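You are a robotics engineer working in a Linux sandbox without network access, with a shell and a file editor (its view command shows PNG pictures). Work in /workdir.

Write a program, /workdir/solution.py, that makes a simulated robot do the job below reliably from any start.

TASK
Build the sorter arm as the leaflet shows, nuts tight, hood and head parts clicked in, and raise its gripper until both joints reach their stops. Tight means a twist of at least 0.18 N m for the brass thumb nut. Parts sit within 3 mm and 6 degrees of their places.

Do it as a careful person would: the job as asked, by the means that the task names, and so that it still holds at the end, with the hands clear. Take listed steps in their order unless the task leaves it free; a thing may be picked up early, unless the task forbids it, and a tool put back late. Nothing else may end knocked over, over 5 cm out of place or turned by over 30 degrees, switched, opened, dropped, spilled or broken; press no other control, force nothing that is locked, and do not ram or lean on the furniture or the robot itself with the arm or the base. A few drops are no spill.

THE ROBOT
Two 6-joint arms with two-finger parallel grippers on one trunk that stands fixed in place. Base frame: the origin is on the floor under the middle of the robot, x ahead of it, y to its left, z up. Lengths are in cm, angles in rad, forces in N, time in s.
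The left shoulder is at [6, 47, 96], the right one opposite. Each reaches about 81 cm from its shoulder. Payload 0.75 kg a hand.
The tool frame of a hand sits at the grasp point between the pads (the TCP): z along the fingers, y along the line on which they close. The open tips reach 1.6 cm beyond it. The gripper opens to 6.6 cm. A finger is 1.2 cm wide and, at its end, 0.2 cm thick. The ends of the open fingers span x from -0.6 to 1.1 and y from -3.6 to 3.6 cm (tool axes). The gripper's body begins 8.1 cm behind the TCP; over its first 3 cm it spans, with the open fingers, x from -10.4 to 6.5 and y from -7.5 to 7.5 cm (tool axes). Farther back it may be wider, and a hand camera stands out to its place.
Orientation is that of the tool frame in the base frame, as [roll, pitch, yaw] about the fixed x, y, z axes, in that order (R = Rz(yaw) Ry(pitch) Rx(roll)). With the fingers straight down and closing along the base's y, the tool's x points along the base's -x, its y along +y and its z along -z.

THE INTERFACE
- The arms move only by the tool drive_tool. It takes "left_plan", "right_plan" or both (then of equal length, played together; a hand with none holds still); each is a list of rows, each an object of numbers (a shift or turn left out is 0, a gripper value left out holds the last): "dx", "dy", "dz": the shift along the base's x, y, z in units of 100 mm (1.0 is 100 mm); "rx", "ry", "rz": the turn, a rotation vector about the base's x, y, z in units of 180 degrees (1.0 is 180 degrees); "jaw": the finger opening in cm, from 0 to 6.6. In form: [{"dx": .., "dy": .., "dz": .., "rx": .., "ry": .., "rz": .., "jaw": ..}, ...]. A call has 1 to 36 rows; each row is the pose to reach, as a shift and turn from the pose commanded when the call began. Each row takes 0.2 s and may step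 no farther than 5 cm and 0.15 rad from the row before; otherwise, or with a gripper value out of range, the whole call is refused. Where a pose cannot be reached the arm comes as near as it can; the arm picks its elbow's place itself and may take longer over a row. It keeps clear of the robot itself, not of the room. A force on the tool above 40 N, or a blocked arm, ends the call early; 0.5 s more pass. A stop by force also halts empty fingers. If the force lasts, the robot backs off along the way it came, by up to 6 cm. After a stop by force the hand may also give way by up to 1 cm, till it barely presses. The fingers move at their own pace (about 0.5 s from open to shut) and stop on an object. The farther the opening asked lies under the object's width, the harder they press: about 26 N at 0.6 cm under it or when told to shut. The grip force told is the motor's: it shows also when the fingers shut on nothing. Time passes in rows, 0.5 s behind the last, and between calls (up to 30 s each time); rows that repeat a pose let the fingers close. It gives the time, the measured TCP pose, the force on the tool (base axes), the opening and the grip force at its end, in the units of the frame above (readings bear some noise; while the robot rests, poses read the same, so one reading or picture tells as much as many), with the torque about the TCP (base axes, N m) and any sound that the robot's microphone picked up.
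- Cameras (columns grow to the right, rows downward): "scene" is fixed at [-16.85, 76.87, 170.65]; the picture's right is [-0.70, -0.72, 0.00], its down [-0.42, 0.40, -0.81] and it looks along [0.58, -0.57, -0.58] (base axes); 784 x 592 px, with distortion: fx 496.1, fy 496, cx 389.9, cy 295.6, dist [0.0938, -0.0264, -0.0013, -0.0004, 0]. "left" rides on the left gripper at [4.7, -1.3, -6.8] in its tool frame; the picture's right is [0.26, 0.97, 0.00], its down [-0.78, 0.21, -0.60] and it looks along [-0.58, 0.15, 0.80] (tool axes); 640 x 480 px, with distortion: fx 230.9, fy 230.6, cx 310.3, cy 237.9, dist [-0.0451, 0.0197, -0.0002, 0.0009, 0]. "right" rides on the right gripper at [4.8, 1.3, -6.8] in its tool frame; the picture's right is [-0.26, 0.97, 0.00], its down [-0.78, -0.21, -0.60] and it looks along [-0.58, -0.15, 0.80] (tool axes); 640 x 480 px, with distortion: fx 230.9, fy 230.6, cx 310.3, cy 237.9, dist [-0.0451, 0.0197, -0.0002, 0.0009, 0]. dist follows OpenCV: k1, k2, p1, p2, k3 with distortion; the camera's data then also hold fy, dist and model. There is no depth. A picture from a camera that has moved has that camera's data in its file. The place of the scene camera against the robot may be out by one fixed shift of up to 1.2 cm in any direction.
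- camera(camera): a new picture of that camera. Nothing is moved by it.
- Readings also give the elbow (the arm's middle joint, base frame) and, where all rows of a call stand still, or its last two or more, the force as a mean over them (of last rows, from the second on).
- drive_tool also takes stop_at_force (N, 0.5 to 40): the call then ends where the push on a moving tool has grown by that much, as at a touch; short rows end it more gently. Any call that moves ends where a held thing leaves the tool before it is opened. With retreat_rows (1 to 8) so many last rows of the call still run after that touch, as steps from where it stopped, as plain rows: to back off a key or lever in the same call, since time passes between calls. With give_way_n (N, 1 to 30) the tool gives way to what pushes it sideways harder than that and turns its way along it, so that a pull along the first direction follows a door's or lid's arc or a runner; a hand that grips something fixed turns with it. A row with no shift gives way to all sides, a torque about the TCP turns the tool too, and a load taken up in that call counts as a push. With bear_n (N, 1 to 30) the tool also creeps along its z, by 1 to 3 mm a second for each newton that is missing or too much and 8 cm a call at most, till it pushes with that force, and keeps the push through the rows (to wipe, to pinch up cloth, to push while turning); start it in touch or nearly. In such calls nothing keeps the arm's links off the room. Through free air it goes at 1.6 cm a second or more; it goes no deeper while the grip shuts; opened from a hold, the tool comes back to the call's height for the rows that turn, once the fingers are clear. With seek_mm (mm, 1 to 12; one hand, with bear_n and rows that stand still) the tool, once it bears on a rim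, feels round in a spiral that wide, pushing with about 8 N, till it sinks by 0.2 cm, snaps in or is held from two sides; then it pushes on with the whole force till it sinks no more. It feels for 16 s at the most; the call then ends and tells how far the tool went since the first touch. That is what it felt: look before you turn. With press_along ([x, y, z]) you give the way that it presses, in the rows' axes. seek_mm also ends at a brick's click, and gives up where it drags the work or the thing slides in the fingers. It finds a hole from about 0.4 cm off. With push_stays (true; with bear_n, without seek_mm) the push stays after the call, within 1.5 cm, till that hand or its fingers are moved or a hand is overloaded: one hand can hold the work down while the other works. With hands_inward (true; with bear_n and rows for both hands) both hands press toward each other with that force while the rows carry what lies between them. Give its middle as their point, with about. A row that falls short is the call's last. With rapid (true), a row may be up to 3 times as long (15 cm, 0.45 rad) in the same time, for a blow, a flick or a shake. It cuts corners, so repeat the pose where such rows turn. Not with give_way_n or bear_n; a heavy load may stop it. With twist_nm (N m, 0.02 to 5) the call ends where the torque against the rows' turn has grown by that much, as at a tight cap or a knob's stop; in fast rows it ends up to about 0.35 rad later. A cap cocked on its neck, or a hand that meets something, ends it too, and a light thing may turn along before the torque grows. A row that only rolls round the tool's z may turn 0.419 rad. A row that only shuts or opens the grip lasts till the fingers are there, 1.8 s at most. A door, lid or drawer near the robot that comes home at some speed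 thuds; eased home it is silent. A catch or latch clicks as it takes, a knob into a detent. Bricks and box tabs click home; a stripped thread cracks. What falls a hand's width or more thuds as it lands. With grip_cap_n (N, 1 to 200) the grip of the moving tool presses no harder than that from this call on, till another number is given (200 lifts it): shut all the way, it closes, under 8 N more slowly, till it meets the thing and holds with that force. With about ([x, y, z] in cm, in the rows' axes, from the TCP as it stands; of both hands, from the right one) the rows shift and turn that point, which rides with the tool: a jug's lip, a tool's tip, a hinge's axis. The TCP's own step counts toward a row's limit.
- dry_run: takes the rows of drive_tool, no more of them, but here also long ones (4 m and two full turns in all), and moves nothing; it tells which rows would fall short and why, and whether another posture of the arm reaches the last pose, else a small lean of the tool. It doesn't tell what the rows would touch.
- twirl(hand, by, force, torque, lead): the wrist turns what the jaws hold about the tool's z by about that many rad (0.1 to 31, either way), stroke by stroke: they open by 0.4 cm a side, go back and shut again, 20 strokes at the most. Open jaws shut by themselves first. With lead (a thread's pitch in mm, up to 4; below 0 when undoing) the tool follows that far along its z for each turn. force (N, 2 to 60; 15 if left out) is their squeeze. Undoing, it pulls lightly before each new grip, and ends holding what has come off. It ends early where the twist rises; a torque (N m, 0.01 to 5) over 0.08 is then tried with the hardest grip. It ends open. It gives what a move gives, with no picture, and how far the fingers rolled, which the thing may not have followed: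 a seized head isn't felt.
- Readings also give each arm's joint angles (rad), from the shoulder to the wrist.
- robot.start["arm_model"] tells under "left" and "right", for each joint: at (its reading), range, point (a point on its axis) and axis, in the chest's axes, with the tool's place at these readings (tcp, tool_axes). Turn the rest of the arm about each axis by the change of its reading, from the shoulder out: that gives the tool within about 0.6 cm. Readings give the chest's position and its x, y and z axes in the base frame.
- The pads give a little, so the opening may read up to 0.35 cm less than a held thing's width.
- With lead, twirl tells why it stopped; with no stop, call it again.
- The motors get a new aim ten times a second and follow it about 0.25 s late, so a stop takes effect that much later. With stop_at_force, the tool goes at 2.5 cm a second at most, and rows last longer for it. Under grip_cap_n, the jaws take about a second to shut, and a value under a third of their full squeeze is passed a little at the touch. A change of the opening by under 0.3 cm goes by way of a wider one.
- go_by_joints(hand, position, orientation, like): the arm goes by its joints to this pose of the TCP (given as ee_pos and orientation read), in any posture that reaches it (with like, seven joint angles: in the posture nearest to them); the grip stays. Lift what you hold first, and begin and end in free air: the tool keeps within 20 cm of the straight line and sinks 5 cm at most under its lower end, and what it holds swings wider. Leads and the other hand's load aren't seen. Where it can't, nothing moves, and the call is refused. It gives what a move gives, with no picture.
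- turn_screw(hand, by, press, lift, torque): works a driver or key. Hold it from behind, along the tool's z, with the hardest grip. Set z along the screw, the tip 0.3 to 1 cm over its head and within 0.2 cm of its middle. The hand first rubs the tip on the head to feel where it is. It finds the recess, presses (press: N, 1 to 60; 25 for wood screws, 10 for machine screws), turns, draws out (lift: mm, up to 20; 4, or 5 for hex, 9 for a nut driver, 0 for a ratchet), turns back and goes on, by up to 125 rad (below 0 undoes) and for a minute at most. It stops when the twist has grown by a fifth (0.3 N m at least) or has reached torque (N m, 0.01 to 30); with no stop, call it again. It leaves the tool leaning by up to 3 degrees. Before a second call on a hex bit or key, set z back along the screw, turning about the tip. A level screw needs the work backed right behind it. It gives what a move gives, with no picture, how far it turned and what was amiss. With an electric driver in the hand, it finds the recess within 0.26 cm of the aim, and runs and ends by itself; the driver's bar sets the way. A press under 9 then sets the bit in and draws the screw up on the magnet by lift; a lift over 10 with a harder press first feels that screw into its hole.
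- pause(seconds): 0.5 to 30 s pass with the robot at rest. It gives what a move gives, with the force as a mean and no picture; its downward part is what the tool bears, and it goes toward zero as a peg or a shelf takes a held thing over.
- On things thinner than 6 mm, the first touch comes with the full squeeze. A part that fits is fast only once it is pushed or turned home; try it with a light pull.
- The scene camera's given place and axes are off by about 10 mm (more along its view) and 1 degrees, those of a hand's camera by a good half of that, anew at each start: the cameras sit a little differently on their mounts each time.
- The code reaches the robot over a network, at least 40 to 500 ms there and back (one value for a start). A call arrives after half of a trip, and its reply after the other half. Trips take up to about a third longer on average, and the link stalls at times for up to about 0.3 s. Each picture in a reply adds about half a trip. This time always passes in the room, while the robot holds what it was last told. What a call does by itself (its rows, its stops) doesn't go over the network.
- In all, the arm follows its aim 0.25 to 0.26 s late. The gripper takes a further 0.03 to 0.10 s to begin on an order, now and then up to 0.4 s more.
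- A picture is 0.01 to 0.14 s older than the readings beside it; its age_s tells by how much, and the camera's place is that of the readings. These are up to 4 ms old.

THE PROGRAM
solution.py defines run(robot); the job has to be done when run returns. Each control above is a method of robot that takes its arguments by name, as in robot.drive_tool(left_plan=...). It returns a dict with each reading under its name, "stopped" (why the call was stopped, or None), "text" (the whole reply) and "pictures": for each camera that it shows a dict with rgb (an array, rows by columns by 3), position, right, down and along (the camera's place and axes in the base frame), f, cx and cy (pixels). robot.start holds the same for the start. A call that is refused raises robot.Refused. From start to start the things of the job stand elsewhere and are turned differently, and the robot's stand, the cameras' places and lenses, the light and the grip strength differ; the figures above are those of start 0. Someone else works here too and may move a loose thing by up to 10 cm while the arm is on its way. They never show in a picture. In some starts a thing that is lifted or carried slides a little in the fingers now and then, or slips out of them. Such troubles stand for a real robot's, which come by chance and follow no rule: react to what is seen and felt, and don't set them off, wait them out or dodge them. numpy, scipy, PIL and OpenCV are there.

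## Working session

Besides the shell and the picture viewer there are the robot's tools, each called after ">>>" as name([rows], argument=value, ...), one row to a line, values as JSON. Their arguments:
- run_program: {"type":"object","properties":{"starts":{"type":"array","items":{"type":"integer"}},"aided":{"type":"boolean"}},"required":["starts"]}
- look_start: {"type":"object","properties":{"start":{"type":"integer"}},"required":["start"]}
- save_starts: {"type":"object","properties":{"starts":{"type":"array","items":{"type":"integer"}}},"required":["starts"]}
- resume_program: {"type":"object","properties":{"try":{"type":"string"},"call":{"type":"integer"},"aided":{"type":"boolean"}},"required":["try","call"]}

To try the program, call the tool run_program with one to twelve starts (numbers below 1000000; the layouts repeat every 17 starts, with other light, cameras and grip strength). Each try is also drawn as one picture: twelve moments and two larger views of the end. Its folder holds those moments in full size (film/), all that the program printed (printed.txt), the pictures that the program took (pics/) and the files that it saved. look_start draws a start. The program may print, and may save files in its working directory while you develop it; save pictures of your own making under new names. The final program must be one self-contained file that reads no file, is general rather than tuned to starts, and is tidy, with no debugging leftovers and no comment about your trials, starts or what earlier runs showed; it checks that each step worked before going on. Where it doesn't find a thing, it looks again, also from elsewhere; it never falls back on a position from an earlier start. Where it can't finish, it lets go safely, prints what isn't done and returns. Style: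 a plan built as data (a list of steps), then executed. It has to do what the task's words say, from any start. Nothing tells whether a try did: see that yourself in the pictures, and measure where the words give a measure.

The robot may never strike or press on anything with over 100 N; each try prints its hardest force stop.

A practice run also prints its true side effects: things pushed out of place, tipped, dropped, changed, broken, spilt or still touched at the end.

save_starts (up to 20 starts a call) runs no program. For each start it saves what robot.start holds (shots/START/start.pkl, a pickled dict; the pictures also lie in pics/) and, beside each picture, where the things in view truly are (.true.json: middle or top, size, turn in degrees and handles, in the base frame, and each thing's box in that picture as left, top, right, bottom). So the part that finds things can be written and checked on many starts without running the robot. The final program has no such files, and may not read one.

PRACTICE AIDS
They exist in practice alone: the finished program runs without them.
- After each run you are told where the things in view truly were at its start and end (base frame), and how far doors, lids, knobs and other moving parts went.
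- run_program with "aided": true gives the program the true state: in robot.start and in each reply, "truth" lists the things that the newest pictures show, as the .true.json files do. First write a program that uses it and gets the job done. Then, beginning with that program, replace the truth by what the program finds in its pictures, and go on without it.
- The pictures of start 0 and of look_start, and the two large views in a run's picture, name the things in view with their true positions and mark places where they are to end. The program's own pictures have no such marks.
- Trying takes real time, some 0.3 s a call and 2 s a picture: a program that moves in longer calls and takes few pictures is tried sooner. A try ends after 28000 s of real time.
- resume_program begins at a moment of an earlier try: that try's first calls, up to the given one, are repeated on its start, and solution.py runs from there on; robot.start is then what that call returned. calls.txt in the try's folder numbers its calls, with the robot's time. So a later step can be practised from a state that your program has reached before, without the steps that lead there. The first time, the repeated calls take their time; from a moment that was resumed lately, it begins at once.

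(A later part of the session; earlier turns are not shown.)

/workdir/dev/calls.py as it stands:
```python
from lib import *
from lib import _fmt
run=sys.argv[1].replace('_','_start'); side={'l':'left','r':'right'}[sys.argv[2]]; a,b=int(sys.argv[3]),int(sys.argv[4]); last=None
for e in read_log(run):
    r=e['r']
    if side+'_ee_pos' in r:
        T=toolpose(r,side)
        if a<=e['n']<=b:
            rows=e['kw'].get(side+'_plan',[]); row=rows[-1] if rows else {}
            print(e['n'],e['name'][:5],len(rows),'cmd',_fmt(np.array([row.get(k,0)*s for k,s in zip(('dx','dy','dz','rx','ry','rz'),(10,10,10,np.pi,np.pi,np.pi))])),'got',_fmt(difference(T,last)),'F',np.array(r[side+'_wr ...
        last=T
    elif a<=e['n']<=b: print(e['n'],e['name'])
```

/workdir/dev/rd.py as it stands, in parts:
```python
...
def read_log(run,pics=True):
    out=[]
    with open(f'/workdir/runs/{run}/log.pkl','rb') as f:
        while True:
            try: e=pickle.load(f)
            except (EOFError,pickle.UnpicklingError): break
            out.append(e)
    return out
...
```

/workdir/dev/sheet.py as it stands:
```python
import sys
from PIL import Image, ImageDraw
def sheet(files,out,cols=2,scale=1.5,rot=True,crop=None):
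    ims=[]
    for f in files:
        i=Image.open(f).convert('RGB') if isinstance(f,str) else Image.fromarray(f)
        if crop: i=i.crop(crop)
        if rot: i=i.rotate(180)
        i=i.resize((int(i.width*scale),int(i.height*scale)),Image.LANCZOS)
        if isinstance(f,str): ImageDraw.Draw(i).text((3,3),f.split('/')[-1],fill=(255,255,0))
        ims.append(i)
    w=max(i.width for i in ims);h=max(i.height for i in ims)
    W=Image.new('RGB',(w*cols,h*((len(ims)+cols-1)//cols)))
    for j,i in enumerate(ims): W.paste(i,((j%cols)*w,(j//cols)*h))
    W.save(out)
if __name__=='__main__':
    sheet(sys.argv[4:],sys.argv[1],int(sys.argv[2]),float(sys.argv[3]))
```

>>> run_program(starts=[100,101,102,103,104,105,106,107], aided=true)

```text
start 100: the program ran to its end; ended at 978 s after 417 calls; force stops 0; side effects: none; picture: runs/022_start100/film.png
truly, at the start (base frame, cm): sorter arm base middle [35.4, 5.2, 81.4], turned 83.0 degrees; large servo middle [32.0, 41.6, 76.6], turned -112.0 degrees; servo strap middle [38.3, 43.6, 76.5], turned -89.0 degrees; large servo middle [28.5, 29.9, 76.6], turned 83.0 degrees; servo strap middle [43.3, 43.7, 76.5], turned -89.0 degrees; turret servo middle [35.4, -20.6, 78.4], turned -146.0 degrees; servo board middle [43.7, -20.3, 77.0], turned -52.0 degrees; battery pack middle [28.6, -48.0, 76.0], turned -33.0 degrees; brass thumb nut middle [33.7, 53.7, 75.9], turned -99.0 degrees; brass thumb nut middle [44.5, 29.7, 76.1], turned 41.0 degrees; board hood middle [42.3, -30.5, 76.9], turned -90.0 degrees; wrist servo middle [29.1, -23.2, 77.0], turned 134.0 degrees; wrist camera middle [35.9, -27.7, 77.6], turned -21.0 degrees; claw gripper middle [41.9, -45.0, 76.1], turned 14.0 degrees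; upper arm middle [33.9, 1.2, 89.7], turned to -0.0 degrees (shut 0.0, open 30.0); forearm middle [35.4, 13.1, 87.8], turned to -0.0 degrees (shut 0.0, open 25.0)
truly, at the end (base frame, cm): sorter arm base middle [35.4, 5.2, 81.4], turned 83.0 degrees; large servo middle [32.0, 41.6, 76.6], turned -112.0 degrees; servo strap middle [38.3, 43.6, 76.5], turned -89.0 degrees; large servo middle [28.5, 29.9, 76.6], turned 83.0 degrees; servo strap middle [43.3, 43.7, 76.5], turned -89.0 degrees; turret servo middle [38.0, -25.8, 78.1], turned -163.0 degrees; servo board middle [43.7, -20.3, 77.0], turned -52.0 degrees; battery pack middle [28.6, -48.0, 76.0], turned -33.0 degrees; brass thumb nut middle [33.7, 53.7, 75.9], turned -99.0 degrees; board hood middle [42.4, -30.7, 76.9], turned -90.0 degrees; wrist servo middle [29.1, -23.2, 77.0], turned 134.0 degrees; wrist camera middle [35.9, -27.7, 77.6], turned -21.0 degrees; claw gripper middle [41.9, -45.0, 76.1], turned 14.0 degrees; cream head tray middle [36.5, -29.5, 75.6], turned -90.0 degrees; big silver bolt middle [55.0, -35.0, 77.1], turned -78.0 degrees; big silver nut middle [55.0, -35.0, 76.5], turned -78.0 degrees
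truly, parts that move: upper arm turns from 0 (shut) to 30 (open) degrees: -0 at the start, -0 to -0 on the way, -0 at the end; forearm turns from 0 (shut) to 25 (open) degrees: -0 at the start, -0 to -0 on the way, -0 at the end
turret servo in its pocket: the turret servo slipped out of the fingers
turret servo in its pocket: the turret servo is not to be seen
turret servo in its pocket: the turret servo is not to be seen
turret servo in its pocket: the turret servo is not to be seen
turret servo in its pocket: the turret servo is not to be seen
turret servo in its pocket: the turret servo is not to be seen
turret servo in its pocket: the turret servo is not to be seen
turret servo in its pocket: the turret servo is not to be seen

start 101: the program ran to its end; ended at 1041 s after 645 calls; force stops 0; side effects: none; picture: runs/022_start101/film.png
truly, at the start (base frame, cm): sorter arm base middle [36.5, 6.0, 81.4], turned -90.0 degrees; large servo middle [39.4, 32.8, 76.6], turned -12.0 degrees; servo strap middle [39.1, 44.5, 76.5], turned -90.0 degrees; large servo middle [30.9, 35.5, 76.6], turned 90.0 degrees; servo strap middle [44.1, 44.5, 76.5], turned -90.0 degrees; turret servo middle [31.6, -18.6, 78.4], turned -114.0 degrees; servo board middle [43.8, -18.6, 76.9], turned 0.0 degrees; battery pack middle [29.9, -28.5, 76.4], turned -90.0 degrees; brass thumb nut middle [30.0, 56.2, 75.7], turned 150.0 degrees; brass thumb nut middle [23.5, 44.1, 75.7], turned 134.0 degrees; board hood middle [38.4, -31.7, 76.9], turned 52.0 degrees; wrist servo middle [24.8, -15.9, 76.6], turned -26.0 degrees; wrist camera middle [39.5, -50.4, 77.2], turned 111.0 degrees; claw gripper middle [29.7, -42.4, 76.5], turned -108.0 degrees; upper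 arm middle [37.5, 10.2, 89.7], turned to -0.0 degrees (shut 0.0, open 30.0); forearm middle [37.5, -1.8, 87.8], turned to -0.0 degrees (shut 0.0, open 25.0)
truly, at the end (base frame, cm): sorter arm base middle [36.1, 6.2, 81.4], turned -89.0 degrees; large servo middle [32.2, 14.8, 83.5], turned -89.0 degrees; servo strap middle [42.7, 15.0, 85.1], turned 91.0 degrees; large servo middle [41.6, 15.1, 83.5], turned 92.0 degrees; servo strap middle [31.1, 14.8, 85.1], turned 91.0 degrees; turret servo middle [35.7, 21.5, 80.1], turned -88.0 degrees; servo board middle [30.2, 3.9, 78.8], turned -89.0 degrees; battery pack middle [30.4, -5.7, 78.1], turned -89.0 degrees; brass thumb nut middle [42.5, 20.3, 86.1], turned -160.0 degrees; brass thumb nut middle [31.0, 20.0, 86.1], turned -138.0 degrees; board hood middle [30.1, 3.8, 78.6], turned -89.0 degrees; wrist servo middle [37.2, -1.2, 101.2], turned -89.0 degrees; wrist camera middle [37.3, -2.3, 103.9], turned -88.0 degrees; claw gripper middle [37.4, -6.1, 107.4], turned -89.0 degrees; grey servo tray middle [36.5, 40.5, 75.6], turned -90.0 degrees; upper arm middle [36.9, 12.9, 91.5], turned to 30.0 degrees (shut 0.0, open 30.0)
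truly, parts that move: upper arm turns from 0 (shut) to 30 (open) degrees: -0 at the start, -0 to 30 on the way, 30 at the end; forearm turns from 0 (shut) to 25 (open) degrees: -0 at the start, -0 to 25 on the way, 25 at the end; controller power button slides from 0 (shut) to 2 (open) mm: -0 at the start, -0 to -0 on the way, -0 at the end
wrist camera in its place: it lies the other way round
arm raised to its stops: the head is not seen at the top

start 102: the program ran to its end; ended at 1892 s after 969 calls; force stops 0; side effects: none; picture: runs/022_start102/film.png
truly, at the start (base frame, cm): sorter arm base middle [51.5, 11.1, 81.4], turned -90.0 degrees; large servo middle [45.1, 55.2, 76.6], turned 104.0 degrees; servo strap middle [54.1, 49.5, 76.5], turned -90.0 degrees; large servo middle [45.8, 37.2, 76.6], turned 84.0 degrees; servo strap middle [59.1, 49.5, 76.5], turned -90.0 degrees; turret servo middle [46.5, -15.0, 78.4], turned -90.0 degrees; battery pack middle [47.6, -21.9, 76.4], turned 89.0 degrees; brass thumb nut middle [59.2, 61.9, 75.7], turned -137.0 degrees; brass thumb nut middle [54.2, 36.1, 76.1], turned -117.0 degrees; board hood middle [57.3, -25.5, 76.9], turned -90.0 degrees; wrist servo middle [43.1, -42.4, 76.6], turned -125.0 degrees; wrist camera middle [53.3, -32.9, 77.6], turned -11.0 degrees; claw gripper middle [44.5, -33.9, 76.5], turned -95.0 degrees; upper arm middle [52.5, 15.2, 89.7], turned to -0.0 degrees (shut 0.0, open 30.0); forearm middle [52.5, 3.2, 87.8], turned to -0.0 degrees (shut 0.0, open 25.0); cream head tray middle [51.5, -24.5, 75.6], turned -90.0 degrees
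truly, at the end (base frame, cm): sorter arm base middle [51.9, 11.3, 81.4], turned -88.0 degrees; large servo middle [47.9, 19.9, 83.5], turned -88.0 degrees; servo strap middle [58.5, 20.3, 85.1], turned -88.0 degrees; large servo middle [57.4, 20.2, 83.5], turned 92.0 degrees; servo strap middle [46.9, 19.9, 85.1], turned -88.0 degrees; turret servo middle [51.4, 26.6, 80.1], turned -88.0 degrees; servo board middle [46.0, 8.9, 78.8], turned -88.0 degrees; battery pack middle [46.3, -0.6, 78.1], turned 92.0 degrees; brass thumb nut middle [46.7, 25.1, 86.1], turned -85.0 degrees; brass thumb nut middle [58.2, 25.5, 86.1], turned -36.0 degrees; board hood middle [46.0, 8.9, 78.6], turned -88.0 degrees; wrist servo middle [53.3, 0.8, 86.7], turned -88.0 degrees; wrist camera middle [53.4, -2.0, 87.3], turned -88.0 degrees; claw gripper middle [53.6, -7.0, 86.3], turned -88.0 degrees; forearm middle [53.2, 3.5, 88.0], turned to 0.1 degrees (shut 0.0, open 25.0); upper arm middle [52.8, 15.5, 89.7], turned to 0.6 degrees (shut 0.0, open 30.0)
truly, parts that move: upper arm turns from 0 (shut) to 30 (open) degrees: -0 at the start, -0 to 1.1 on the way, 0.6 at the end; forearm turns from 0 (shut) to 25 (open) degrees: -0 at the start, -0 to 6 on the way, 0.1 at the end; controller power button slides from 0 (shut) to 2 (open) mm: -0 at the start, -0 to -0 on the way, -0 at the end
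turret servo in its pocket: the turret servo does not go into its place
wrist camera in its place: the wrist camera does not go into its place
wrist camera in its place: the wrist camera does not go into its place
claw in its place: the claw does not go into its place
arm raised to its stops: the head is not seen at the top
arm raised to its stops: the head is not seen at the top
arm raised to its stops: the head is not seen at the top
arm raised to its stops: the head is not seen at the top
arm raised to its stops: the head is not seen at the top
arm raised to its stops: the head is not seen at the top
arm raised to its stops: the head is not seen at the top
arm raised to its stops: the head is not seen at the top

start 103: the program ran to its end; ended at 928 s after 469 calls; force stops 0; side effects: none; picture: runs/022_start103/film.png
truly, at the start (base frame, cm): sorter arm base middle [51.5, 6.1, 81.4], turned -90.0 degrees; large servo middle [47.1, 48.6, 76.6], turned -32.0 degrees; servo strap middle [53.7, 44.5, 76.5], turned -90.0 degrees; large servo middle [45.5, 35.5, 76.6], turned 90.0 degrees; servo strap middle [58.7, 44.5, 76.5], turned -90.0 degrees; turret servo middle [46.5, -20.0, 78.4], turned -90.0 degrees; servo board middle [57.0, -21.3, 77.0], turned -90.0 degrees; battery pack middle [48.4, -28.1, 76.4], turned 53.0 degrees; brass thumb nut middle [58.3, 34.2, 76.1], turned 162.0 degrees; brass thumb nut middle [54.4, 54.6, 75.9], turned 22.0 degrees; board hood middle [57.3, -30.5, 76.9], turned -90.0 degrees; wrist servo middle [38.9, -31.7, 76.6], turned 146.0 degrees; wrist camera middle [48.9, -46.4, 77.2], turned -101.0 degrees; claw gripper middle [48.7, -37.6, 76.5], turned -90.0 degrees; forearm middle [52.5,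 -1.8, 87.8], turned to -0.0 degrees (shut 0.0, open 25.0); upper arm middle [52.5, 10.2, 89.7], turned to -0.0 degrees (shut 0.0, open 30.0)
truly, at the end (base frame, cm): sorter arm base middle [51.6, 6.2, 81.4], turned -90.0 degrees; large servo middle [57.4, 14.9, 83.5], turned 90.0 degrees; servo strap middle [58.5, 14.9, 85.1], turned -90.0 degrees; large servo middle [47.8, 14.9, 83.5], turned -90.0 degrees; servo strap middle [46.8, 14.8, 85.1], turned 90.0 degrees; turret servo middle [51.6, 21.4, 80.1], turned -90.0 degrees; servo board middle [57.0, -21.3, 77.0], turned -90.0 degrees; battery pack middle [45.6, -5.5, 78.1], turned -90.0 degrees; brass thumb nut middle [58.5, 20.1, 86.1], turned 120.0 degrees; brass thumb nut middle [54.4, 54.5, 75.9], turned 22.0 degrees; board hood middle [57.3, -30.5, 76.9], turned -90.0 degrees; wrist servo middle [38.9, -31.7, 76.6], turned 146.0 degrees; wrist camera middle [48.9, -46.4, 77.2], turned -101.0 degrees; claw gripper middle [48.7, -37.6, 76.5], turned -90.0 degrees; medium eight-millimetre bolt middle [65.8, 57.3, 75.5], turned -80.0 degrees; grey servo tray middle [51.1, 40.5, 75.6], turned -90.0 degrees
truly, parts that move: forearm turns from 0 (shut) to 25 (open) degrees: -0 at the start, -0 to -0 on the way, -0 at the end; upper arm turns from 0 (shut) to 30 (open) degrees: -0 at the start, -0 to -0 on the way, -0 at the end; controller power button slides from 0 (shut) to 2 (open) mm: -0 at the start, -0 to -0 on the way, -0 at the end
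thumb nut 1 on its stud: the thumb nut lies tilted
thumb nut 1 on its stud: the thumb nut lies tilted
thumb nut 2 on its stud: the thumb nut lies tilted
thumb nut 2 on its stud: the thumb nut lies tilted
thumb nut 2 on its stud: the thumb nut lies tilted
thumb nut 2 on its stud: the thumb nut lies tilted
thumb nut 2 on its stud: the thumb nut lies tilted
thumb nut 2 on its stud: the thumb nut lies tilted
thumb nut 2 on its stud: the thumb nut lies tilted
thumb nut 2 on its stud: the thumb nut lies tilted

start 104: the program ran to its end; ended at 1362 s after 730 calls; force stops 0; side effects: none; picture: runs/022_start104/film.png
truly, at the start (base frame, cm): sorter arm base middle [43.3, -3.5, 81.4], turned -90.0 degrees; large servo middle [43.3, 35.5, 76.6], turned 2.0 degrees; servo strap middle [49.1, 34.5, 76.5], turned -90.0 degrees; large servo middle [40.9, 25.5, 76.6], turned 90.0 degrees; servo strap middle [54.1, 34.5, 76.5], turned -90.0 degrees; turret servo middle [51.7, -60.4, 78.0], turned -117.0 degrees; servo board middle [52.0, -31.3, 77.0], turned -90.0 degrees; battery pack middle [44.7, -34.4, 76.4], turned 123.0 degrees; brass thumb nut middle [33.4, 31.8, 75.7], turned 96.0 degrees; brass thumb nut middle [34.6, 40.5, 75.7], turned 136.0 degrees; board hood middle [52.3, -40.5, 76.9], turned -90.0 degrees; wrist servo middle [41.7, -56.8, 76.6], turned -42.0 degrees; claw gripper middle [48.5, -48.5, 76.5], turned -178.0 degrees; upper arm middle [44.3, 0.7, 89.7], turned to -0.0 degrees (shut 0.0, open 30.0); forearm middle [44.3, -11.3, 87.8], turned to -0.0 degrees (shut 0.0, open 25.0); grey servo tray middle [46.5, 30.5, 75.6], turned -90.0 degrees
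truly, at the end (base frame, cm): sorter arm base middle [43.3, -3.4, 81.4], turned -89.0 degrees; large servo middle [48.9, 5.5, 83.5], turned 91.0 degrees; servo strap middle [38.4, 5.3, 85.1], turned 91.0 degrees; large servo middle [39.4, 5.4, 83.5], turned -89.0 degrees; servo strap middle [49.9, 5.4, 85.1], turned -89.0 degrees; turret servo middle [43.1, 11.9, 80.1], turned -89.0 degrees; servo board middle [37.4, -5.7, 78.8], turned -89.0 degrees; battery pack middle [37.4, -15.2, 78.1], turned -89.0 degrees; brass thumb nut middle [38.3, 10.5, 86.1], turned -161.0 degrees; brass thumb nut middle [49.9, 10.7, 86.1], turned -139.0 degrees; board hood middle [37.3, -5.7, 78.6], turned -90.0 degrees; claw gripper middle [44.5, -15.7, 107.4], turned -89.0 degrees; cream head tray middle [46.5, -39.5, 75.6], turned -90.0 degrees; forearm middle [44.4, -8.1, 99.8], turned to 25.0 degrees (shut 0.0, open 25.0); grey servo tray middle [46.5, 30.5, 75.6], turned -90.0 degrees; upper arm middle [44.2, 3.3, 91.5], turned to 30.0 degrees (shut 0.0, open 30.0)
truly, parts that move: upper arm turns from 0 (shut) to 30 (open) degrees: -0 at the start, -0 to 30 on the way, 30 at the end; forearm turns from 0 (shut) to 25 (open) degrees: -0 at the start, -0 to 25 on the way, 25 at the end; controller power button slides from 0 (shut) to 2 (open) mm: -0 at the start, -0 to -0 on the way, -0 at the end
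turret servo in its pocket: the turret servo does not go into its place
turret servo in its pocket: the turret servo does not go into its place

start 105: the program ran to its end; ended at 2090 s after 1046 calls; force stops 0; side effects: none; picture: runs/022_start105/film.png
truly, at the start (base frame, cm): sorter arm base middle [46.5, 6.0, 81.4], turned -90.0 degrees; large servo middle [41.2, 48.1, 76.6], turned -92.0 degrees; servo strap middle [48.5, 45.7, 76.5], turned -92.0 degrees; large servo middle [40.4, 39.7, 76.6], turned -81.0 degrees; servo strap middle [53.5, 45.6, 76.5], turned -92.0 degrees; turret servo middle [41.5, -20.0, 78.4], turned -90.0 degrees; servo board middle [49.1, -20.3, 76.9], turned -70.0 degrees; battery pack middle [39.9, -28.5, 76.4], turned -90.0 degrees; brass thumb nut middle [32.2, 24.6, 75.7], turned -44.0 degrees; brass thumb nut middle [54.1, 31.8, 76.1], turned -86.0 degrees; board hood middle [49.0, -35.9, 76.9], turned 173.0 degrees; wrist servo middle [33.6, 11.6, 76.6], turned 148.0 degrees; wrist camera middle [38.4, -36.3, 77.6], turned 29.0 degrees; claw gripper middle [47.6, -47.5, 76.1], turned 170.0 degrees; upper arm middle [47.5, 10.2, 89.7], turned to -0.0 degrees (shut 0.0, open 30.0); forearm middle [47.5, -1.8, 87.8], turned to -0.0 degrees (shut 0.0, open 25.0)
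truly, at the end (base frame, cm): sorter arm base middle [46.5, 6.1, 81.4], turned -90.0 degrees; large servo middle [52.3, 14.8, 83.5], turned 90.0 degrees; servo strap middle [41.7, 14.8, 85.1], turned 90.0 degrees; large servo middle [42.8, 14.8, 83.5], turned -90.0 degrees; servo strap middle [53.4, 14.8, 85.1], turned 90.0 degrees; turret servo middle [46.5, 21.4, 80.1], turned -90.0 degrees; servo board middle [40.6, 3.9, 78.8], turned -90.0 degrees; battery pack middle [40.5, -5.6, 78.1], turned -90.0 degrees; brass thumb nut middle [41.7, 20.1, 86.1], turned 70.0 degrees; brass thumb nut middle [53.3, 20.0, 86.1], turned 5.0 degrees; board hood middle [49.0, -35.9, 76.9], turned 173.0 degrees; wrist servo middle [33.6, 11.6, 76.6], turned 148.0 degrees; wrist camera middle [38.4, -36.3, 77.6], turned 29.0 degrees; claw gripper middle [47.6, -47.5, 76.1], turned 170.0 degrees; cream head tray middle [46.5, -29.5, 75.6], turned -90.0 degrees; big silver bolt middle [65.0, -35.0, 77.1], turned -78.0 degrees
truly, parts that move: upper arm turns from 0 (shut) to 30 (open) degrees: -0 at the start, -0 to -0 on the way, -0 at the end; forearm turns from 0 (shut) to 25 (open) degrees: -0 at the start, -0 to -0 on the way, -0 at the end; controller power button slides from 0 (shut) to 2 (open) mm: -0 at the start, -0 to -0 on the way, -0 at the end
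servo board on its pins: the servo board lies tilted
hood in its place: the hood is not to be seen
hood in its place: the hood is not to be seen
hood in its place: the hood is not to be seen
hood in its place: the hood is not to be seen
hood in its place: the hood is not to be seen
hood in its place: the hood is not to be seen
hood in its place: the hood is not to be seen
hood in its place: the hood is not to be seen

start 106: the program ran to its end; ended at 1610 s after 950 calls; force stops 0; side effects: none; picture: runs/022_start106/film.png
truly, at the start (base frame, cm): sorter arm base middle [41.5, 6.0, 81.4], turned -90.0 degrees; large servo middle [35.8, 49.3, 76.6], turned -90.0 degrees; large servo middle [34.2, 38.1, 76.6], turned 87.0 degrees; servo strap middle [48.2, 47.2, 76.5], turned -90.0 degrees; turret servo middle [33.3, -20.4, 78.4], turned -176.0 degrees; servo board middle [45.4, -17.6, 76.9], turned 141.0 degrees; battery pack middle [39.7, -29.7, 76.4], turned -90.0 degrees; brass thumb nut middle [45.3, 36.3, 76.1], turned -117.0 degrees; brass thumb nut middle [48.6, 31.3, 76.2], turned 84.0 degrees; board hood middle [39.6, -49.1, 76.5], turned -48.0 degrees; wrist servo middle [45.6, -37.8, 77.0], turned -130.0 degrees; claw gripper middle [45.6, -30.2, 76.5], turned -96.0 degrees; forearm middle [42.5, -1.8, 87.8], turned to -0.0 degrees (shut 0.0, open 25.0); upper arm middle [42.5, 10.2, 89.7], turned to -0.0 degrees (shut 0.0, open 30.0); cream head tray middle [41.5, -29.5, 75.6], turned -90.0 degrees; cross screwdriver middle [56.5, -15.0, 76.5], turned -82.0 degrees
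truly, at the end (base frame, cm): sorter arm base middle [41.5, 6.1, 81.4], turned -90.0 degrees; large servo middle [47.3, 14.9, 83.5], turned 90.0 degrees; servo strap middle [48.2, 14.9, 85.1], turned 90.0 degrees; large servo middle [37.7, 14.8, 83.5], turned -90.0 degrees; servo strap middle [36.8, 14.8, 85.1], turned 90.0 degrees; turret servo middle [41.5, 21.4, 80.1], turned -90.0 degrees; servo board middle [35.5, 3.9, 78.8], turned -90.0 degrees; battery pack middle [35.5, -5.6, 78.1], turned -90.0 degrees; brass thumb nut middle [48.3, 20.1, 86.1], turned -50.0 degrees; brass thumb nut middle [36.7, 20.1, 86.1], turned 168.0 degrees; board hood middle [35.5, 3.9, 78.6], turned -90.0 degrees; wrist servo middle [42.5, -4.4, 87.2], turned -90.0 degrees; wrist camera middle [42.5, -7.2, 87.9], turned -89.0 degrees; claw gripper middle [42.5, -12.3, 87.0], turned -90.0 degrees; forearm middle [42.5, -1.7, 88.4], turned to 0.2 degrees (shut 0.0, open 25.0); upper arm middle [42.5, 10.4, 89.8], turned to 2.2 degrees (shut 0.0, open 30.0)
truly, parts that move: forearm turns from 0 (shut) to 25 (open) degrees: -0 at the start, -0 to 0.4 on the way, 0.2 at the end; upper arm turns from 0 (shut) to 30 (open) degrees: -0 at the start, -0 to 2.2 on the way, 2.2 at the end; controller power button slides from 0 (shut) to 2 (open) mm: -0 at the start, -0 to -0 on the way, -0 at the end
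strap 1 on its posts: no hand can bring the strap to its place
arm raised to its stops: the left arm fell short
arm raised to its stops: the head is not seen at the top
arm raised to its stops: the head is not seen at the top
arm raised to its stops: the head is not seen at the top
arm raised to its stops: the head is not seen at the top
arm raised to its stops: the head is not seen at the top
arm raised to its stops: the head is not seen at the top
arm raised to its stops: the head is not seen at the top

start 107: the program ran to its end; ended at 2820 s after 1706 calls; force stops 1, the hardest at 40 N; side effects: none; picture: runs/022_start107/film.png
truly, at the start (base frame, cm): sorter arm base middle [51.5, 1.0, 81.4], turned -90.0 degrees; large servo middle [43.9, 43.9, 76.6], turned 150.0 degrees; servo strap middle [53.0, 41.6, 76.5], turned -91.0 degrees; large servo middle [44.8, 32.6, 76.6], turned 89.0 degrees; servo strap middle [58.0, 41.5, 76.5], turned -91.0 degrees; turret servo middle [45.2, -30.1, 78.4], turned 11.0 degrees; servo board middle [55.5, -25.4, 77.0], turned 148.0 degrees; battery pack middle [43.7, -54.3, 76.0], turned -20.0 degrees; brass thumb nut middle [46.6, 26.0, 76.2], turned -34.0 degrees; brass thumb nut middle [38.8, 18.3, 75.7], turned 110.0 degrees; board hood middle [54.1, -34.5, 76.9], turned 116.0 degrees; wrist servo middle [39.4, -25.5, 76.6], turned -84.0 degrees; wrist camera middle [42.7, -43.0, 77.6], turned -109.0 degrees; claw gripper middle [44.4, -37.6, 76.5], turned 178.0 degrees; upper arm middle [52.5, 5.2, 89.7], turned to -0.0 degrees (shut 0.0, open 30.0); forearm middle [52.5, -6.8, 87.8], turned to -0.0 degrees (shut 0.0, open 25.0)
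truly, at the end (base frame, cm): sorter arm base middle [51.7, 0.3, 81.4], turned -99.0 degrees; large servo middle [58.7, 8.1, 83.5], turned 81.0 degrees; servo strap middle [59.7, 7.8, 85.1], turned 81.0 degrees; large servo middle [49.3, 9.5, 83.5], turned -99.0 degrees; servo strap middle [48.3, 9.6, 85.1], turned -99.0 degrees; turret servo middle [54.1, 15.4, 80.1], turned -99.0 degrees; servo board middle [45.4, -1.0, 78.8], turned -99.0 degrees; battery pack middle [43.9, -10.4, 78.1], turned 81.0 degrees; brass thumb nut middle [60.5, 13.0, 86.1], turned 110.0 degrees; brass thumb nut middle [49.1, 14.8, 86.1], turned -147.0 degrees; board hood middle [45.4, -1.0, 78.6], turned -100.0 degrees; wrist servo middle [50.7, -12.1, 89.5], turned -99.0 degrees; wrist camera middle [42.7, -43.0, 77.6], turned -109.0 degrees; claw gripper middle [44.4, -37.6, 76.5], turned 178.0 degrees; cream head tray middle [51.5, -34.5, 75.6], turned -90.0 degrees; big silver bolt middle [70.0, -40.0, 77.1], turned -78.0 degrees
truly, parts that move: upper arm turns from 0 (shut) to 30 (open) degrees: -0 at the start, -0 to 7.3 on the way, 0 at the end; forearm turns from 0 (shut) to 25 (open) degrees: -0 at the start, -0 to 17.1 on the way, 17.1 at the end; controller power button slides from 0 (shut) to 2 (open) mm: -0 at the start, -0 to -0 on the way, -0 at the end
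turret servo in its pocket: the turret servo does not go into its place
turret servo in its pocket: the turret servo does not go into its place
large servo 2 in its cradle: the base is not where it was
large servo 2 in its cradle: the base is not where it was
large servo 2 in its cradle: the base is not where it was
large servo 2 in its cradle: the base is not where it was
large servo 2 in its cradle: the base is not where it was
large servo 2 in its cradle: the base is not where it was
large servo 2 in its cradle: the base is not where it was
thumb nut 1 tight: the nut does not get tight
thumb nut 1 tight: the left arm does not reach
thumb nut 1 tight: the left arm does not reach
wrist servo in its place: the base is not where it was
wrist servo in its place: stopped in row 10 (right hand): the force on the tool passed its limit at 40 N (the readings are from after the stop); the commanded pose is now the measured one
wrist servo in its place: the wrist servo slipped out of the fingers
wrist servo in its place: the wrist servo is not to be seen
wrist servo in its place: the wrist servo is not to be seen
wrist servo in its place: the wrist servo is not to be seen
wrist servo in its place: the wrist servo is not to be seen
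wrist servo in its place: the wrist servo is not to be seen
```

```bash
cd /workdir; for r in runs/022_*; do echo "== $r"; grep -E "TROUBLE|GAVE|FINI|thud|pop|crack" $r/notes.txt | cut -c1-170; done
```

```text
== runs/022_start100
33 TROUBLE turret servo in its pocket the turret servo slipped out of the fingers
87 TROUBLE turret servo in its pocket the turret servo is not to be seen
142 TROUBLE turret servo in its pocket the turret servo is not to be seen
197 TROUBLE turret servo in its pocket the turret servo is not to be seen
252 TROUBLE turret servo in its pocket the turret servo is not to be seen
307 TROUBLE turret servo in its pocket the turret servo is not to be seen
362 TROUBLE turret servo in its pocket the turret servo is not to be seen
417 TROUBLE turret servo in its pocket the turret servo is not to be seen
417 GAVE UP turret servo in its pocket
== runs/022_start101
557 TROUBLE wrist camera in its place it lies the other way round
611 TROUBLE arm raised to its stops the head is not seen at the top
645 FINISHED
== runs/022_start102
105 TROUBLE turret servo in its pocket the turret servo does not go into its place
675 TROUBLE wrist camera in its place the wrist camera does not go into its place
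729 TROUBLE wrist camera in its place the wrist camera does not go into its place
825    !  heard=pop, pop
839 TROUBLE claw in its place the claw does not go into its place
868    !  heard=pop
892 TROUBLE arm raised to its stops the head is not seen at the top
903 TROUBLE arm raised to its stops the head is not seen at the top
914 TROUBLE arm raised to its stops the head is not seen at the top
925 TROUBLE arm raised to its stops the head is not seen at the top
936 TROUBLE arm raised to its stops the head is not seen at the top
947 TROUBLE arm raised to its stops the head is not seen at the top
958 TROUBLE arm raised to its stops the head is not seen at the top
969 TROUBLE arm raised to its stops the head is not seen at the top
969 GAVE UP arm raised to its stops
== runs/022_start103
237 TROUBLE thumb nut 1 on its stud the thumb nut lies tilted
243 TROUBLE thumb nut 1 on its stud the thumb nut lies tilted
427 TROUBLE thumb nut 2 on its stud the thumb nut lies tilted
433 TROUBLE thumb nut 2 on its stud the thumb nut lies tilted
439 TROUBLE thumb nut 2 on its stud the thumb nut lies tilted
445 TROUBLE thumb nut 2 on its stud the thumb nut lies tilted
451 TROUBLE thumb nut 2 on its stud the thumb nut lies tilted
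457 TROUBLE thumb nut 2 on its stud the thumb nut lies tilted
463 TROUBLE thumb nut 2 on its stud the thumb nut lies tilted
469 TROUBLE thumb nut 2 on its stud the thumb nut lies tilted
469 GAVE UP thumb nut 2 on its stud
== runs/022_start104
111 TROUBLE turret servo in its pocket the turret servo does not go into its place
168 TROUBLE turret servo in its pocket the turret servo does not go into its place
730 FINISHED
== runs/022_start105
561 TROUBLE servo board on its pins the servo board lies tilted
640 TROUBLE hood in its place the hood is not to be seen
698 TROUBLE hood in its place the hood is not to be seen
756 TROUBLE hood in its place the hood is not to be seen
814 TROUBLE hood in its place the hood is not to be seen
872 TROUBLE hood in its place the hood is not to be seen
930 TROUBLE hood in its place the hood is not to be seen
988 TROUBLE hood in its place the hood is not to be seen
1046 TROUBLE hood in its place the hood is not to be seen
1046 GAVE UP hood in its place
== runs/022_start106
211 TROUBLE strap 1 on its posts no hand can bring the strap to its place
873 TROUBLE arm raised to its stops the left arm fell short
884 TROUBLE arm raised to its stops the head is not seen at the top
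895 TROUBLE arm raised to its stops the head is not seen at the top
906 TROUBLE arm raised to its stops the head is not seen at the top
917 TROUBLE arm raised to its stops the head is not seen at the top
928 TROUBLE arm raised to its stops the head is not seen at the top
939 TROUBLE arm raised to its stops the head is not seen at the top
950 TROUBLE arm raised to its stops the head is not seen at the top
950 GAVE UP arm raised to its stops
== runs/022_start107
142 TROUBLE turret servo in its pocket the turret servo does not go into its place
212 TROUBLE turret servo in its pocket the turret servo does not go into its place
317 TROUBLE large servo 2 in its cradle the base is not where it was
323 TROUBLE large servo 2 in its cradle the base is not where it was
330 TROUBLE large servo 2 in its cradle the base is not where it was
336 TROUBLE large servo 2 in its cradle the base is not where it was
344 TROUBLE large servo 2 in its cradle the base is not where it was
351 TROUBLE large servo 2 in its cradle the base is not where it was
357 TROUBLE large servo 2 in its cradle the base is not where it was
716 TROUBLE thumb nut 1 tight the nut does not get tight
948 TROUBLE thumb nut 1 tight the left arm does not reach
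1089 TROUBLE thumb nut 1 tight the left arm does not reach
1374 TROUBLE wrist servo in its place the base is not where it was
1378 TROUBLE wrist servo in its place stopped in row 10 (right hand): the force on the tool passed its limit at 40 N (the readings are from after the stop); the commanded
1378 TROUBLE wrist servo in its place the wrist servo slipped out of the fingers
1451 TROUBLE wrist servo in its place the wrist servo is not to be seen
1514 TROUBLE wrist servo in its place the wrist servo is not to be seen
1578 TROUBLE wrist servo in its place the wrist servo is not to be seen
1642 TROUBLE wrist servo in its place the wrist servo is not to be seen
1706 TROUBLE wrist servo in its place the wrist servo is not to be seen
1706 GAVE UP wrist servo in its place
```

```bash
cd /workdir; head -14 runs/022_start100/notes.txt | cut -c1-170; cd dev; python calls.py 022_100 r 24 36; python - <<'EOF'
from lib import *
for e in read_log('022_start100'):
    if 24<=e['n']<=40:
        for t in e['r'].get('truth') or []:
            if 'turret' in t['name']: print(e['n'],e['name'],t['centre'],t['tilt'],t['yaw'], e['r'].get('right_gripper_force'))
EOF
echo; sed -n '1,60p' ../runs/022_start104/notes.txt | cut -c1-150
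```

```text
6 MARK 1 step
22 stock 13
22 MARK 2 step
22 turret servo right -0/0 0.08 
27  turn 0.70 0.61 59.44 42.75
31  at 0.73 [-0.1 -0.3 0.3|-0.4 0.2 -0.0]
31  turn 0.73 0.65 69.04 53.51
33 TROUBLE turret servo in its pocket the turret servo slipped out of the fingers
33 MARK 2 trouble
42 stock 12
51 stock 12
60 stock 12
69 stock 12
78 stock 12
24 drive 22 cmd [18.2 -31.5 -140.9|-4.5 -3.8 122.8] got [18.7 -31.4 -137.6|-3.1 -2.9 122.6] F [0.8 0.4 1.8] g 2.7  
25 camera
26 drive 4 cmd [-2.4 -0.5 -20.3|1.3 -0.7 0.5] got [-1.5 -0.6 -19.5|0.9 -0.7 0.6] F [ 0.1 -0.4  2. ] g 2.7  
27 camera
28 drive 5 cmd [-0.4 0.2 -2.9|0.0 0.1 -0.4] got [0.2 0.7 -2.1|0.5 -0.2 -0.6] F [ 0.6 -0.2  2.1] g 2.7  
29 drive 5 cmd [-0.7 -0.2 -0.6|-0.1 0.1 0.3] got [-1.3 -0.1 -1.3|-0.2 0.5 0.5] F [1.5 0.2 1.7] g 2.7  
30 drive 3 cmd [0.0 -0.1 -15.0|-0.0 -0.1 -0.0] got [0.0 -0.3 -15.0|0.1 -0.1 -0.1] F [1.1 0.2 1.8] g 2.7  
31 camera
32 drive 3 cmd [0.0 0.0 0.0|0.0 0.0 0.0] got [-0.2 -0.4 -0.4|-0.1 0.1 0.1] F [0.2 0.7 5.6] g 1.48 {'grip_cap_n': 200} 
33 drive 6 cmd [4.0 3.4 52.4|1.2 -1.1 0.1] got [-0.4 -0.8 39.7|0.2 -0.0 -0.1] F [-0.3 -0.1 -2.4] g 0.0  
34 camera
35 drive 11 cmd [-123.9 6.7 131.7|4.8 -7.9 -33.0] got [-118.2 12.8 139.7|4.9 -9.3 -32.7] F [ 1.2  2.3 -0.1] g 6.56  
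36 camera
24 drive_tool [35.4, -20.6, 78.4] 0 -146.0 0.0
25 camera [35.4, -20.6, 78.4] 0 -146.0 None
26 drive_tool [35.4, -20.6, 78.4] 0 -146.0 0.1
27 camera [35.4, -20.6, 78.4] 0 -146.0 None
28 drive_tool [35.4, -20.6, 78.4] 0 -146.0 0.0
29 drive_tool [35.4, -20.6, 78.4] 0 -146.0 0.1
30 drive_tool [35.4, -20.6, 78.4] 0 -146.0 0.1
31 camera [35.4, -20.6, 78.4] 0 -146.0 None
32 drive_tool [35.4, -20.6, 78.4] 0 -146.0 20.4
33 drive_tool [38.0, -25.8, 78.1] 75 -163.0 16.3
34 camera [38.0, -25.8, 78.1] 75 -163.0 None
35 drive_tool [38.0, -25.8, 78.1] 75 -163.0 0.1
36 camera [38.0, -25.8, 78.1] 75 -163.0 None
37 drive_tool [38.0, -25.8, 78.1] 75 -163.0 0.0
38 camera [38.0, -25.8, 78.1] 75 -163.0 None
39 drive_tool [38.0, -25.8, 78.1] 75 -163.0 0.1
40 camera [38.0, -25.8, 78.1] 75 -163.0 None

6 MARK 1 step
22 stock 13
22 MARK 2 step
22 turret servo right 45/30 3.50 relay
27  turn 0.58 0.29 11.93 -6.69
30  at 0.63 [1.5 1.0 -0.6|-0.0 0.3 0.1]
30  turn 0.63 0.35 16.60 -3.27
33  held 0.74 [0.0 -0.0 0.3|0.2 -0.2 0.1] 0.00
36   see 0.69 0.72 [0.3 -3.6 15.5|0.8 0.9 0.2] T[-0.6 -3.9 15.0|t0 -1.0] F1
39   see 0.69 0.71 [-0.7 0.7 10.7|1.4 1.6 0.1] T[-1.6 0.1 10.0|t1 -1.0] F0
41   see 0.67 0.72 [-0.1 0.3 10.9|0.5 0.4 -0.3] T[-0.6 0.1 11.0|t3 -1.0] F1
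44   touch 0.69 0.69 [-1.9 0.9 0.4|0.7 0.7 0.0] T[-2.6 1.1 1.0|t3 -1.0] F4
47 turret servo left 135/0 0.27 
53  turn 0.79 0.63 60.07 34.79
56  at 0.65 [-0.0 0.3 -1.6|-0.3 -0.2 0.0]
56  turn 0.65 0.57 38.65 25.27
59  held 0.66 [-0.3 -0.1 1.4|0.7 -0.0 -0.2] 0.02
59 MARK 2 held
61   see 0.57 0.63 [1.2 -2.3 34.4|0.2 0.3 0.1] T[1.5 -2.0 36.0|t1 0.0] F0
63   see 0.58 0.61 [-0.1 -0.3 25.9|-0.1 -0.1 -0.2] T[0.5 0.0 27.0|t0 0.0] F1
70   touch 0.51 0.44 [4.0 -3.1 0.2|-5.3 -5.5 0.2] T[0.5 1.0 0.0|t1 0.0] F12
72   see 0.70 0.65 [-2.4 2.5 25.3|4.3 5.3 -0.7] T[0.5 1.0 25.0|t8 -1.0] F1
74   see 0.56 0.60 [-0.4 1.4 25.0|0.7 -0.0 -0.1] T[0.5 2.0 25.0|t1 0.0] F1
81   touch 0.47 0.40 [3.8 -2.9 0.8|-5.4 -5.9 0.2] T[0.5 1.0 0.0|t0 0.0] F11
83   see 0.64 0.60 [-2.3 1.5 26.2|4.1 5.2 -0.7] T[0.5 0.0 25.0|t7 0.0] F0
85   see 0.57 0.57 [-1.2 0.8 23.7|0.3 -0.0 -0.1] T[-0.5 1.0 23.0|t1 0.0] F-0
87   touch 0.59 0.51 [0.6 0.0 17.5|-0.2 0.2 -0.1] T[1.5 1.0 16.0|t1 0.0] F4
89   see 0.57 0.58 [0.6 -0.7 25.5|0.1 -0.4 -0.1] T[1.5 0.0 25.0|t0 0.0] F0
91   touch 0.60 0.52 [0.8 -0.2 17.4|-0.5 0.1 0.1] T[1.5 1.0 16.0|t1 0.0] F5
93   see 0.60 0.62 [-0.0 0.0 25.0|-0.1 -0.2 -0.2] T[0.5 1.0 24.0|t1 0.0] F1
99   touch 0.49 0.44 [3.5 -2.1 0.1|-3.9 -5.4 0.2] T[0.5 1.0 0.0|t1 0.0] F6
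101   see 0.68 0.67 [-2.5 2.3 25.7|3.6 4.8 -0.5] T[0.5 1.0 25.0|t7 0.0] F1
105   see 0.57 0.59 [-0.2 0.6 26.1|0.3 -0.0 -0.3] T[0.5 1.0 25.0|t1 0.0] F0
111   touch 0.49 0.45 [3.7 -3.0 0.9|-5.0 -5.8 -0.2] T[0.5 0.0 0.0|t1 0.0] F6
111 TROUBLE turret servo in its pocket the turret servo does not go into its place
111 MARK 2 trouble
116 MARK 2 held
119   see 0.69 0.68 [-2.9 2.2 33.5|3.2 4.4 -0.8] T[0.5 1.0 33.0|t8 0.0] F1
123   see 0.58 0.61 [-0.8 0.8 25.2|1.0 0.6 0.1] T[0.5 1.0 24.0|t2 0.0] F0
127   see 0.58 0.56 [-0.1 -0.4 24.8|0.4 0.3 0.1] T[0.5 0.0 24.0|t1 0.0] F1
129   touch 0.57 0.49 [0.5 0.1 17.5|0.1 0.3 0.0] T[1.5 1.0 16.0|t1 0.0] F5
132   see 0.57 0.55 [0.7 -0.0 23.7|-0.3 -0.0 -0.2] T[1.5 0.0 22.0|t1 0.0] F0
138   touch 0.50 0.44 [0.8 -0.4 2.6|-0.9 -1.2 0.0] T[0.5 1.0 0.0|t1 0.0] F6
141   see 0.60 0.54 [-1.7 -0.4 22.9|0.4 1.5 -0.5] T[-0.5 0.0 21.0|t3 0.0] F-1
143   see 0.55 0.55 [0.4 0.3 25.3|0.2 -0.3 -0.3] T[1.5 0.0 24.0|t1 0.0] F-0
145   touch 0.56 0.50 [0.9 0.6 17.9|0.0 0.2 0.1] T[1.5 1.0 17.0|t1 0.0] F5
147   see 0.57 0.55 [0.6 0.1 25.2|-0.0 -0.4 0.0] T[1.5 0.0 24.0|t1 0.0] F1
149   touch 0.56 0.51 [1.0 0.8 17.8|-0.1 0.1 -0.3] T[1.5 1.0 17.0|t1 0.0] F7
151   see 0.56 0.61 [0.2 -0.4 25.5|-0.1 0.2 0.1] T[1.5 0.0 24.0|t1 0.0] F0
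157   touch 0.48 0.47 [3.7 -2.7 1.2|-4.8 -5.4 0.3] T[0.5 0.0 0.0|t1 0.0] F6
160   see 0.69 0.67 [-2.3 2.0 25.8|4.0 4.6 -0.5] T[0.5 0.0 24.0|t7 0.0] F1
162   see 0.57 0.65 [-0.2 0.4 25.0|0.3 -0.2 -0.1] T[0.5 1.0 24.0|t1 0.0] F0
168   touch 0.47 0.43 [3.3 -2.8 1.1|-4.3 -5.1 0.4] T[0.5 0.0 0.0|t1 0.0] F7
168 TROUBLE turret servo in its pocket the turret servo does not go into its place
168 MARK 2 trouble
175 turret servo left 90/0 0.30 
179  turn 0.70 0.42 36.68 2.61
181  at 0.62 [-0.4 0.1 0.3|-0.2 0.2 -0.2]
181  turn 0.62 0.34 28.73 -7.05
184  held 0.80 [-0.5 -0.2 0.4|-0.3 0.2 -0.0] 0.02
```

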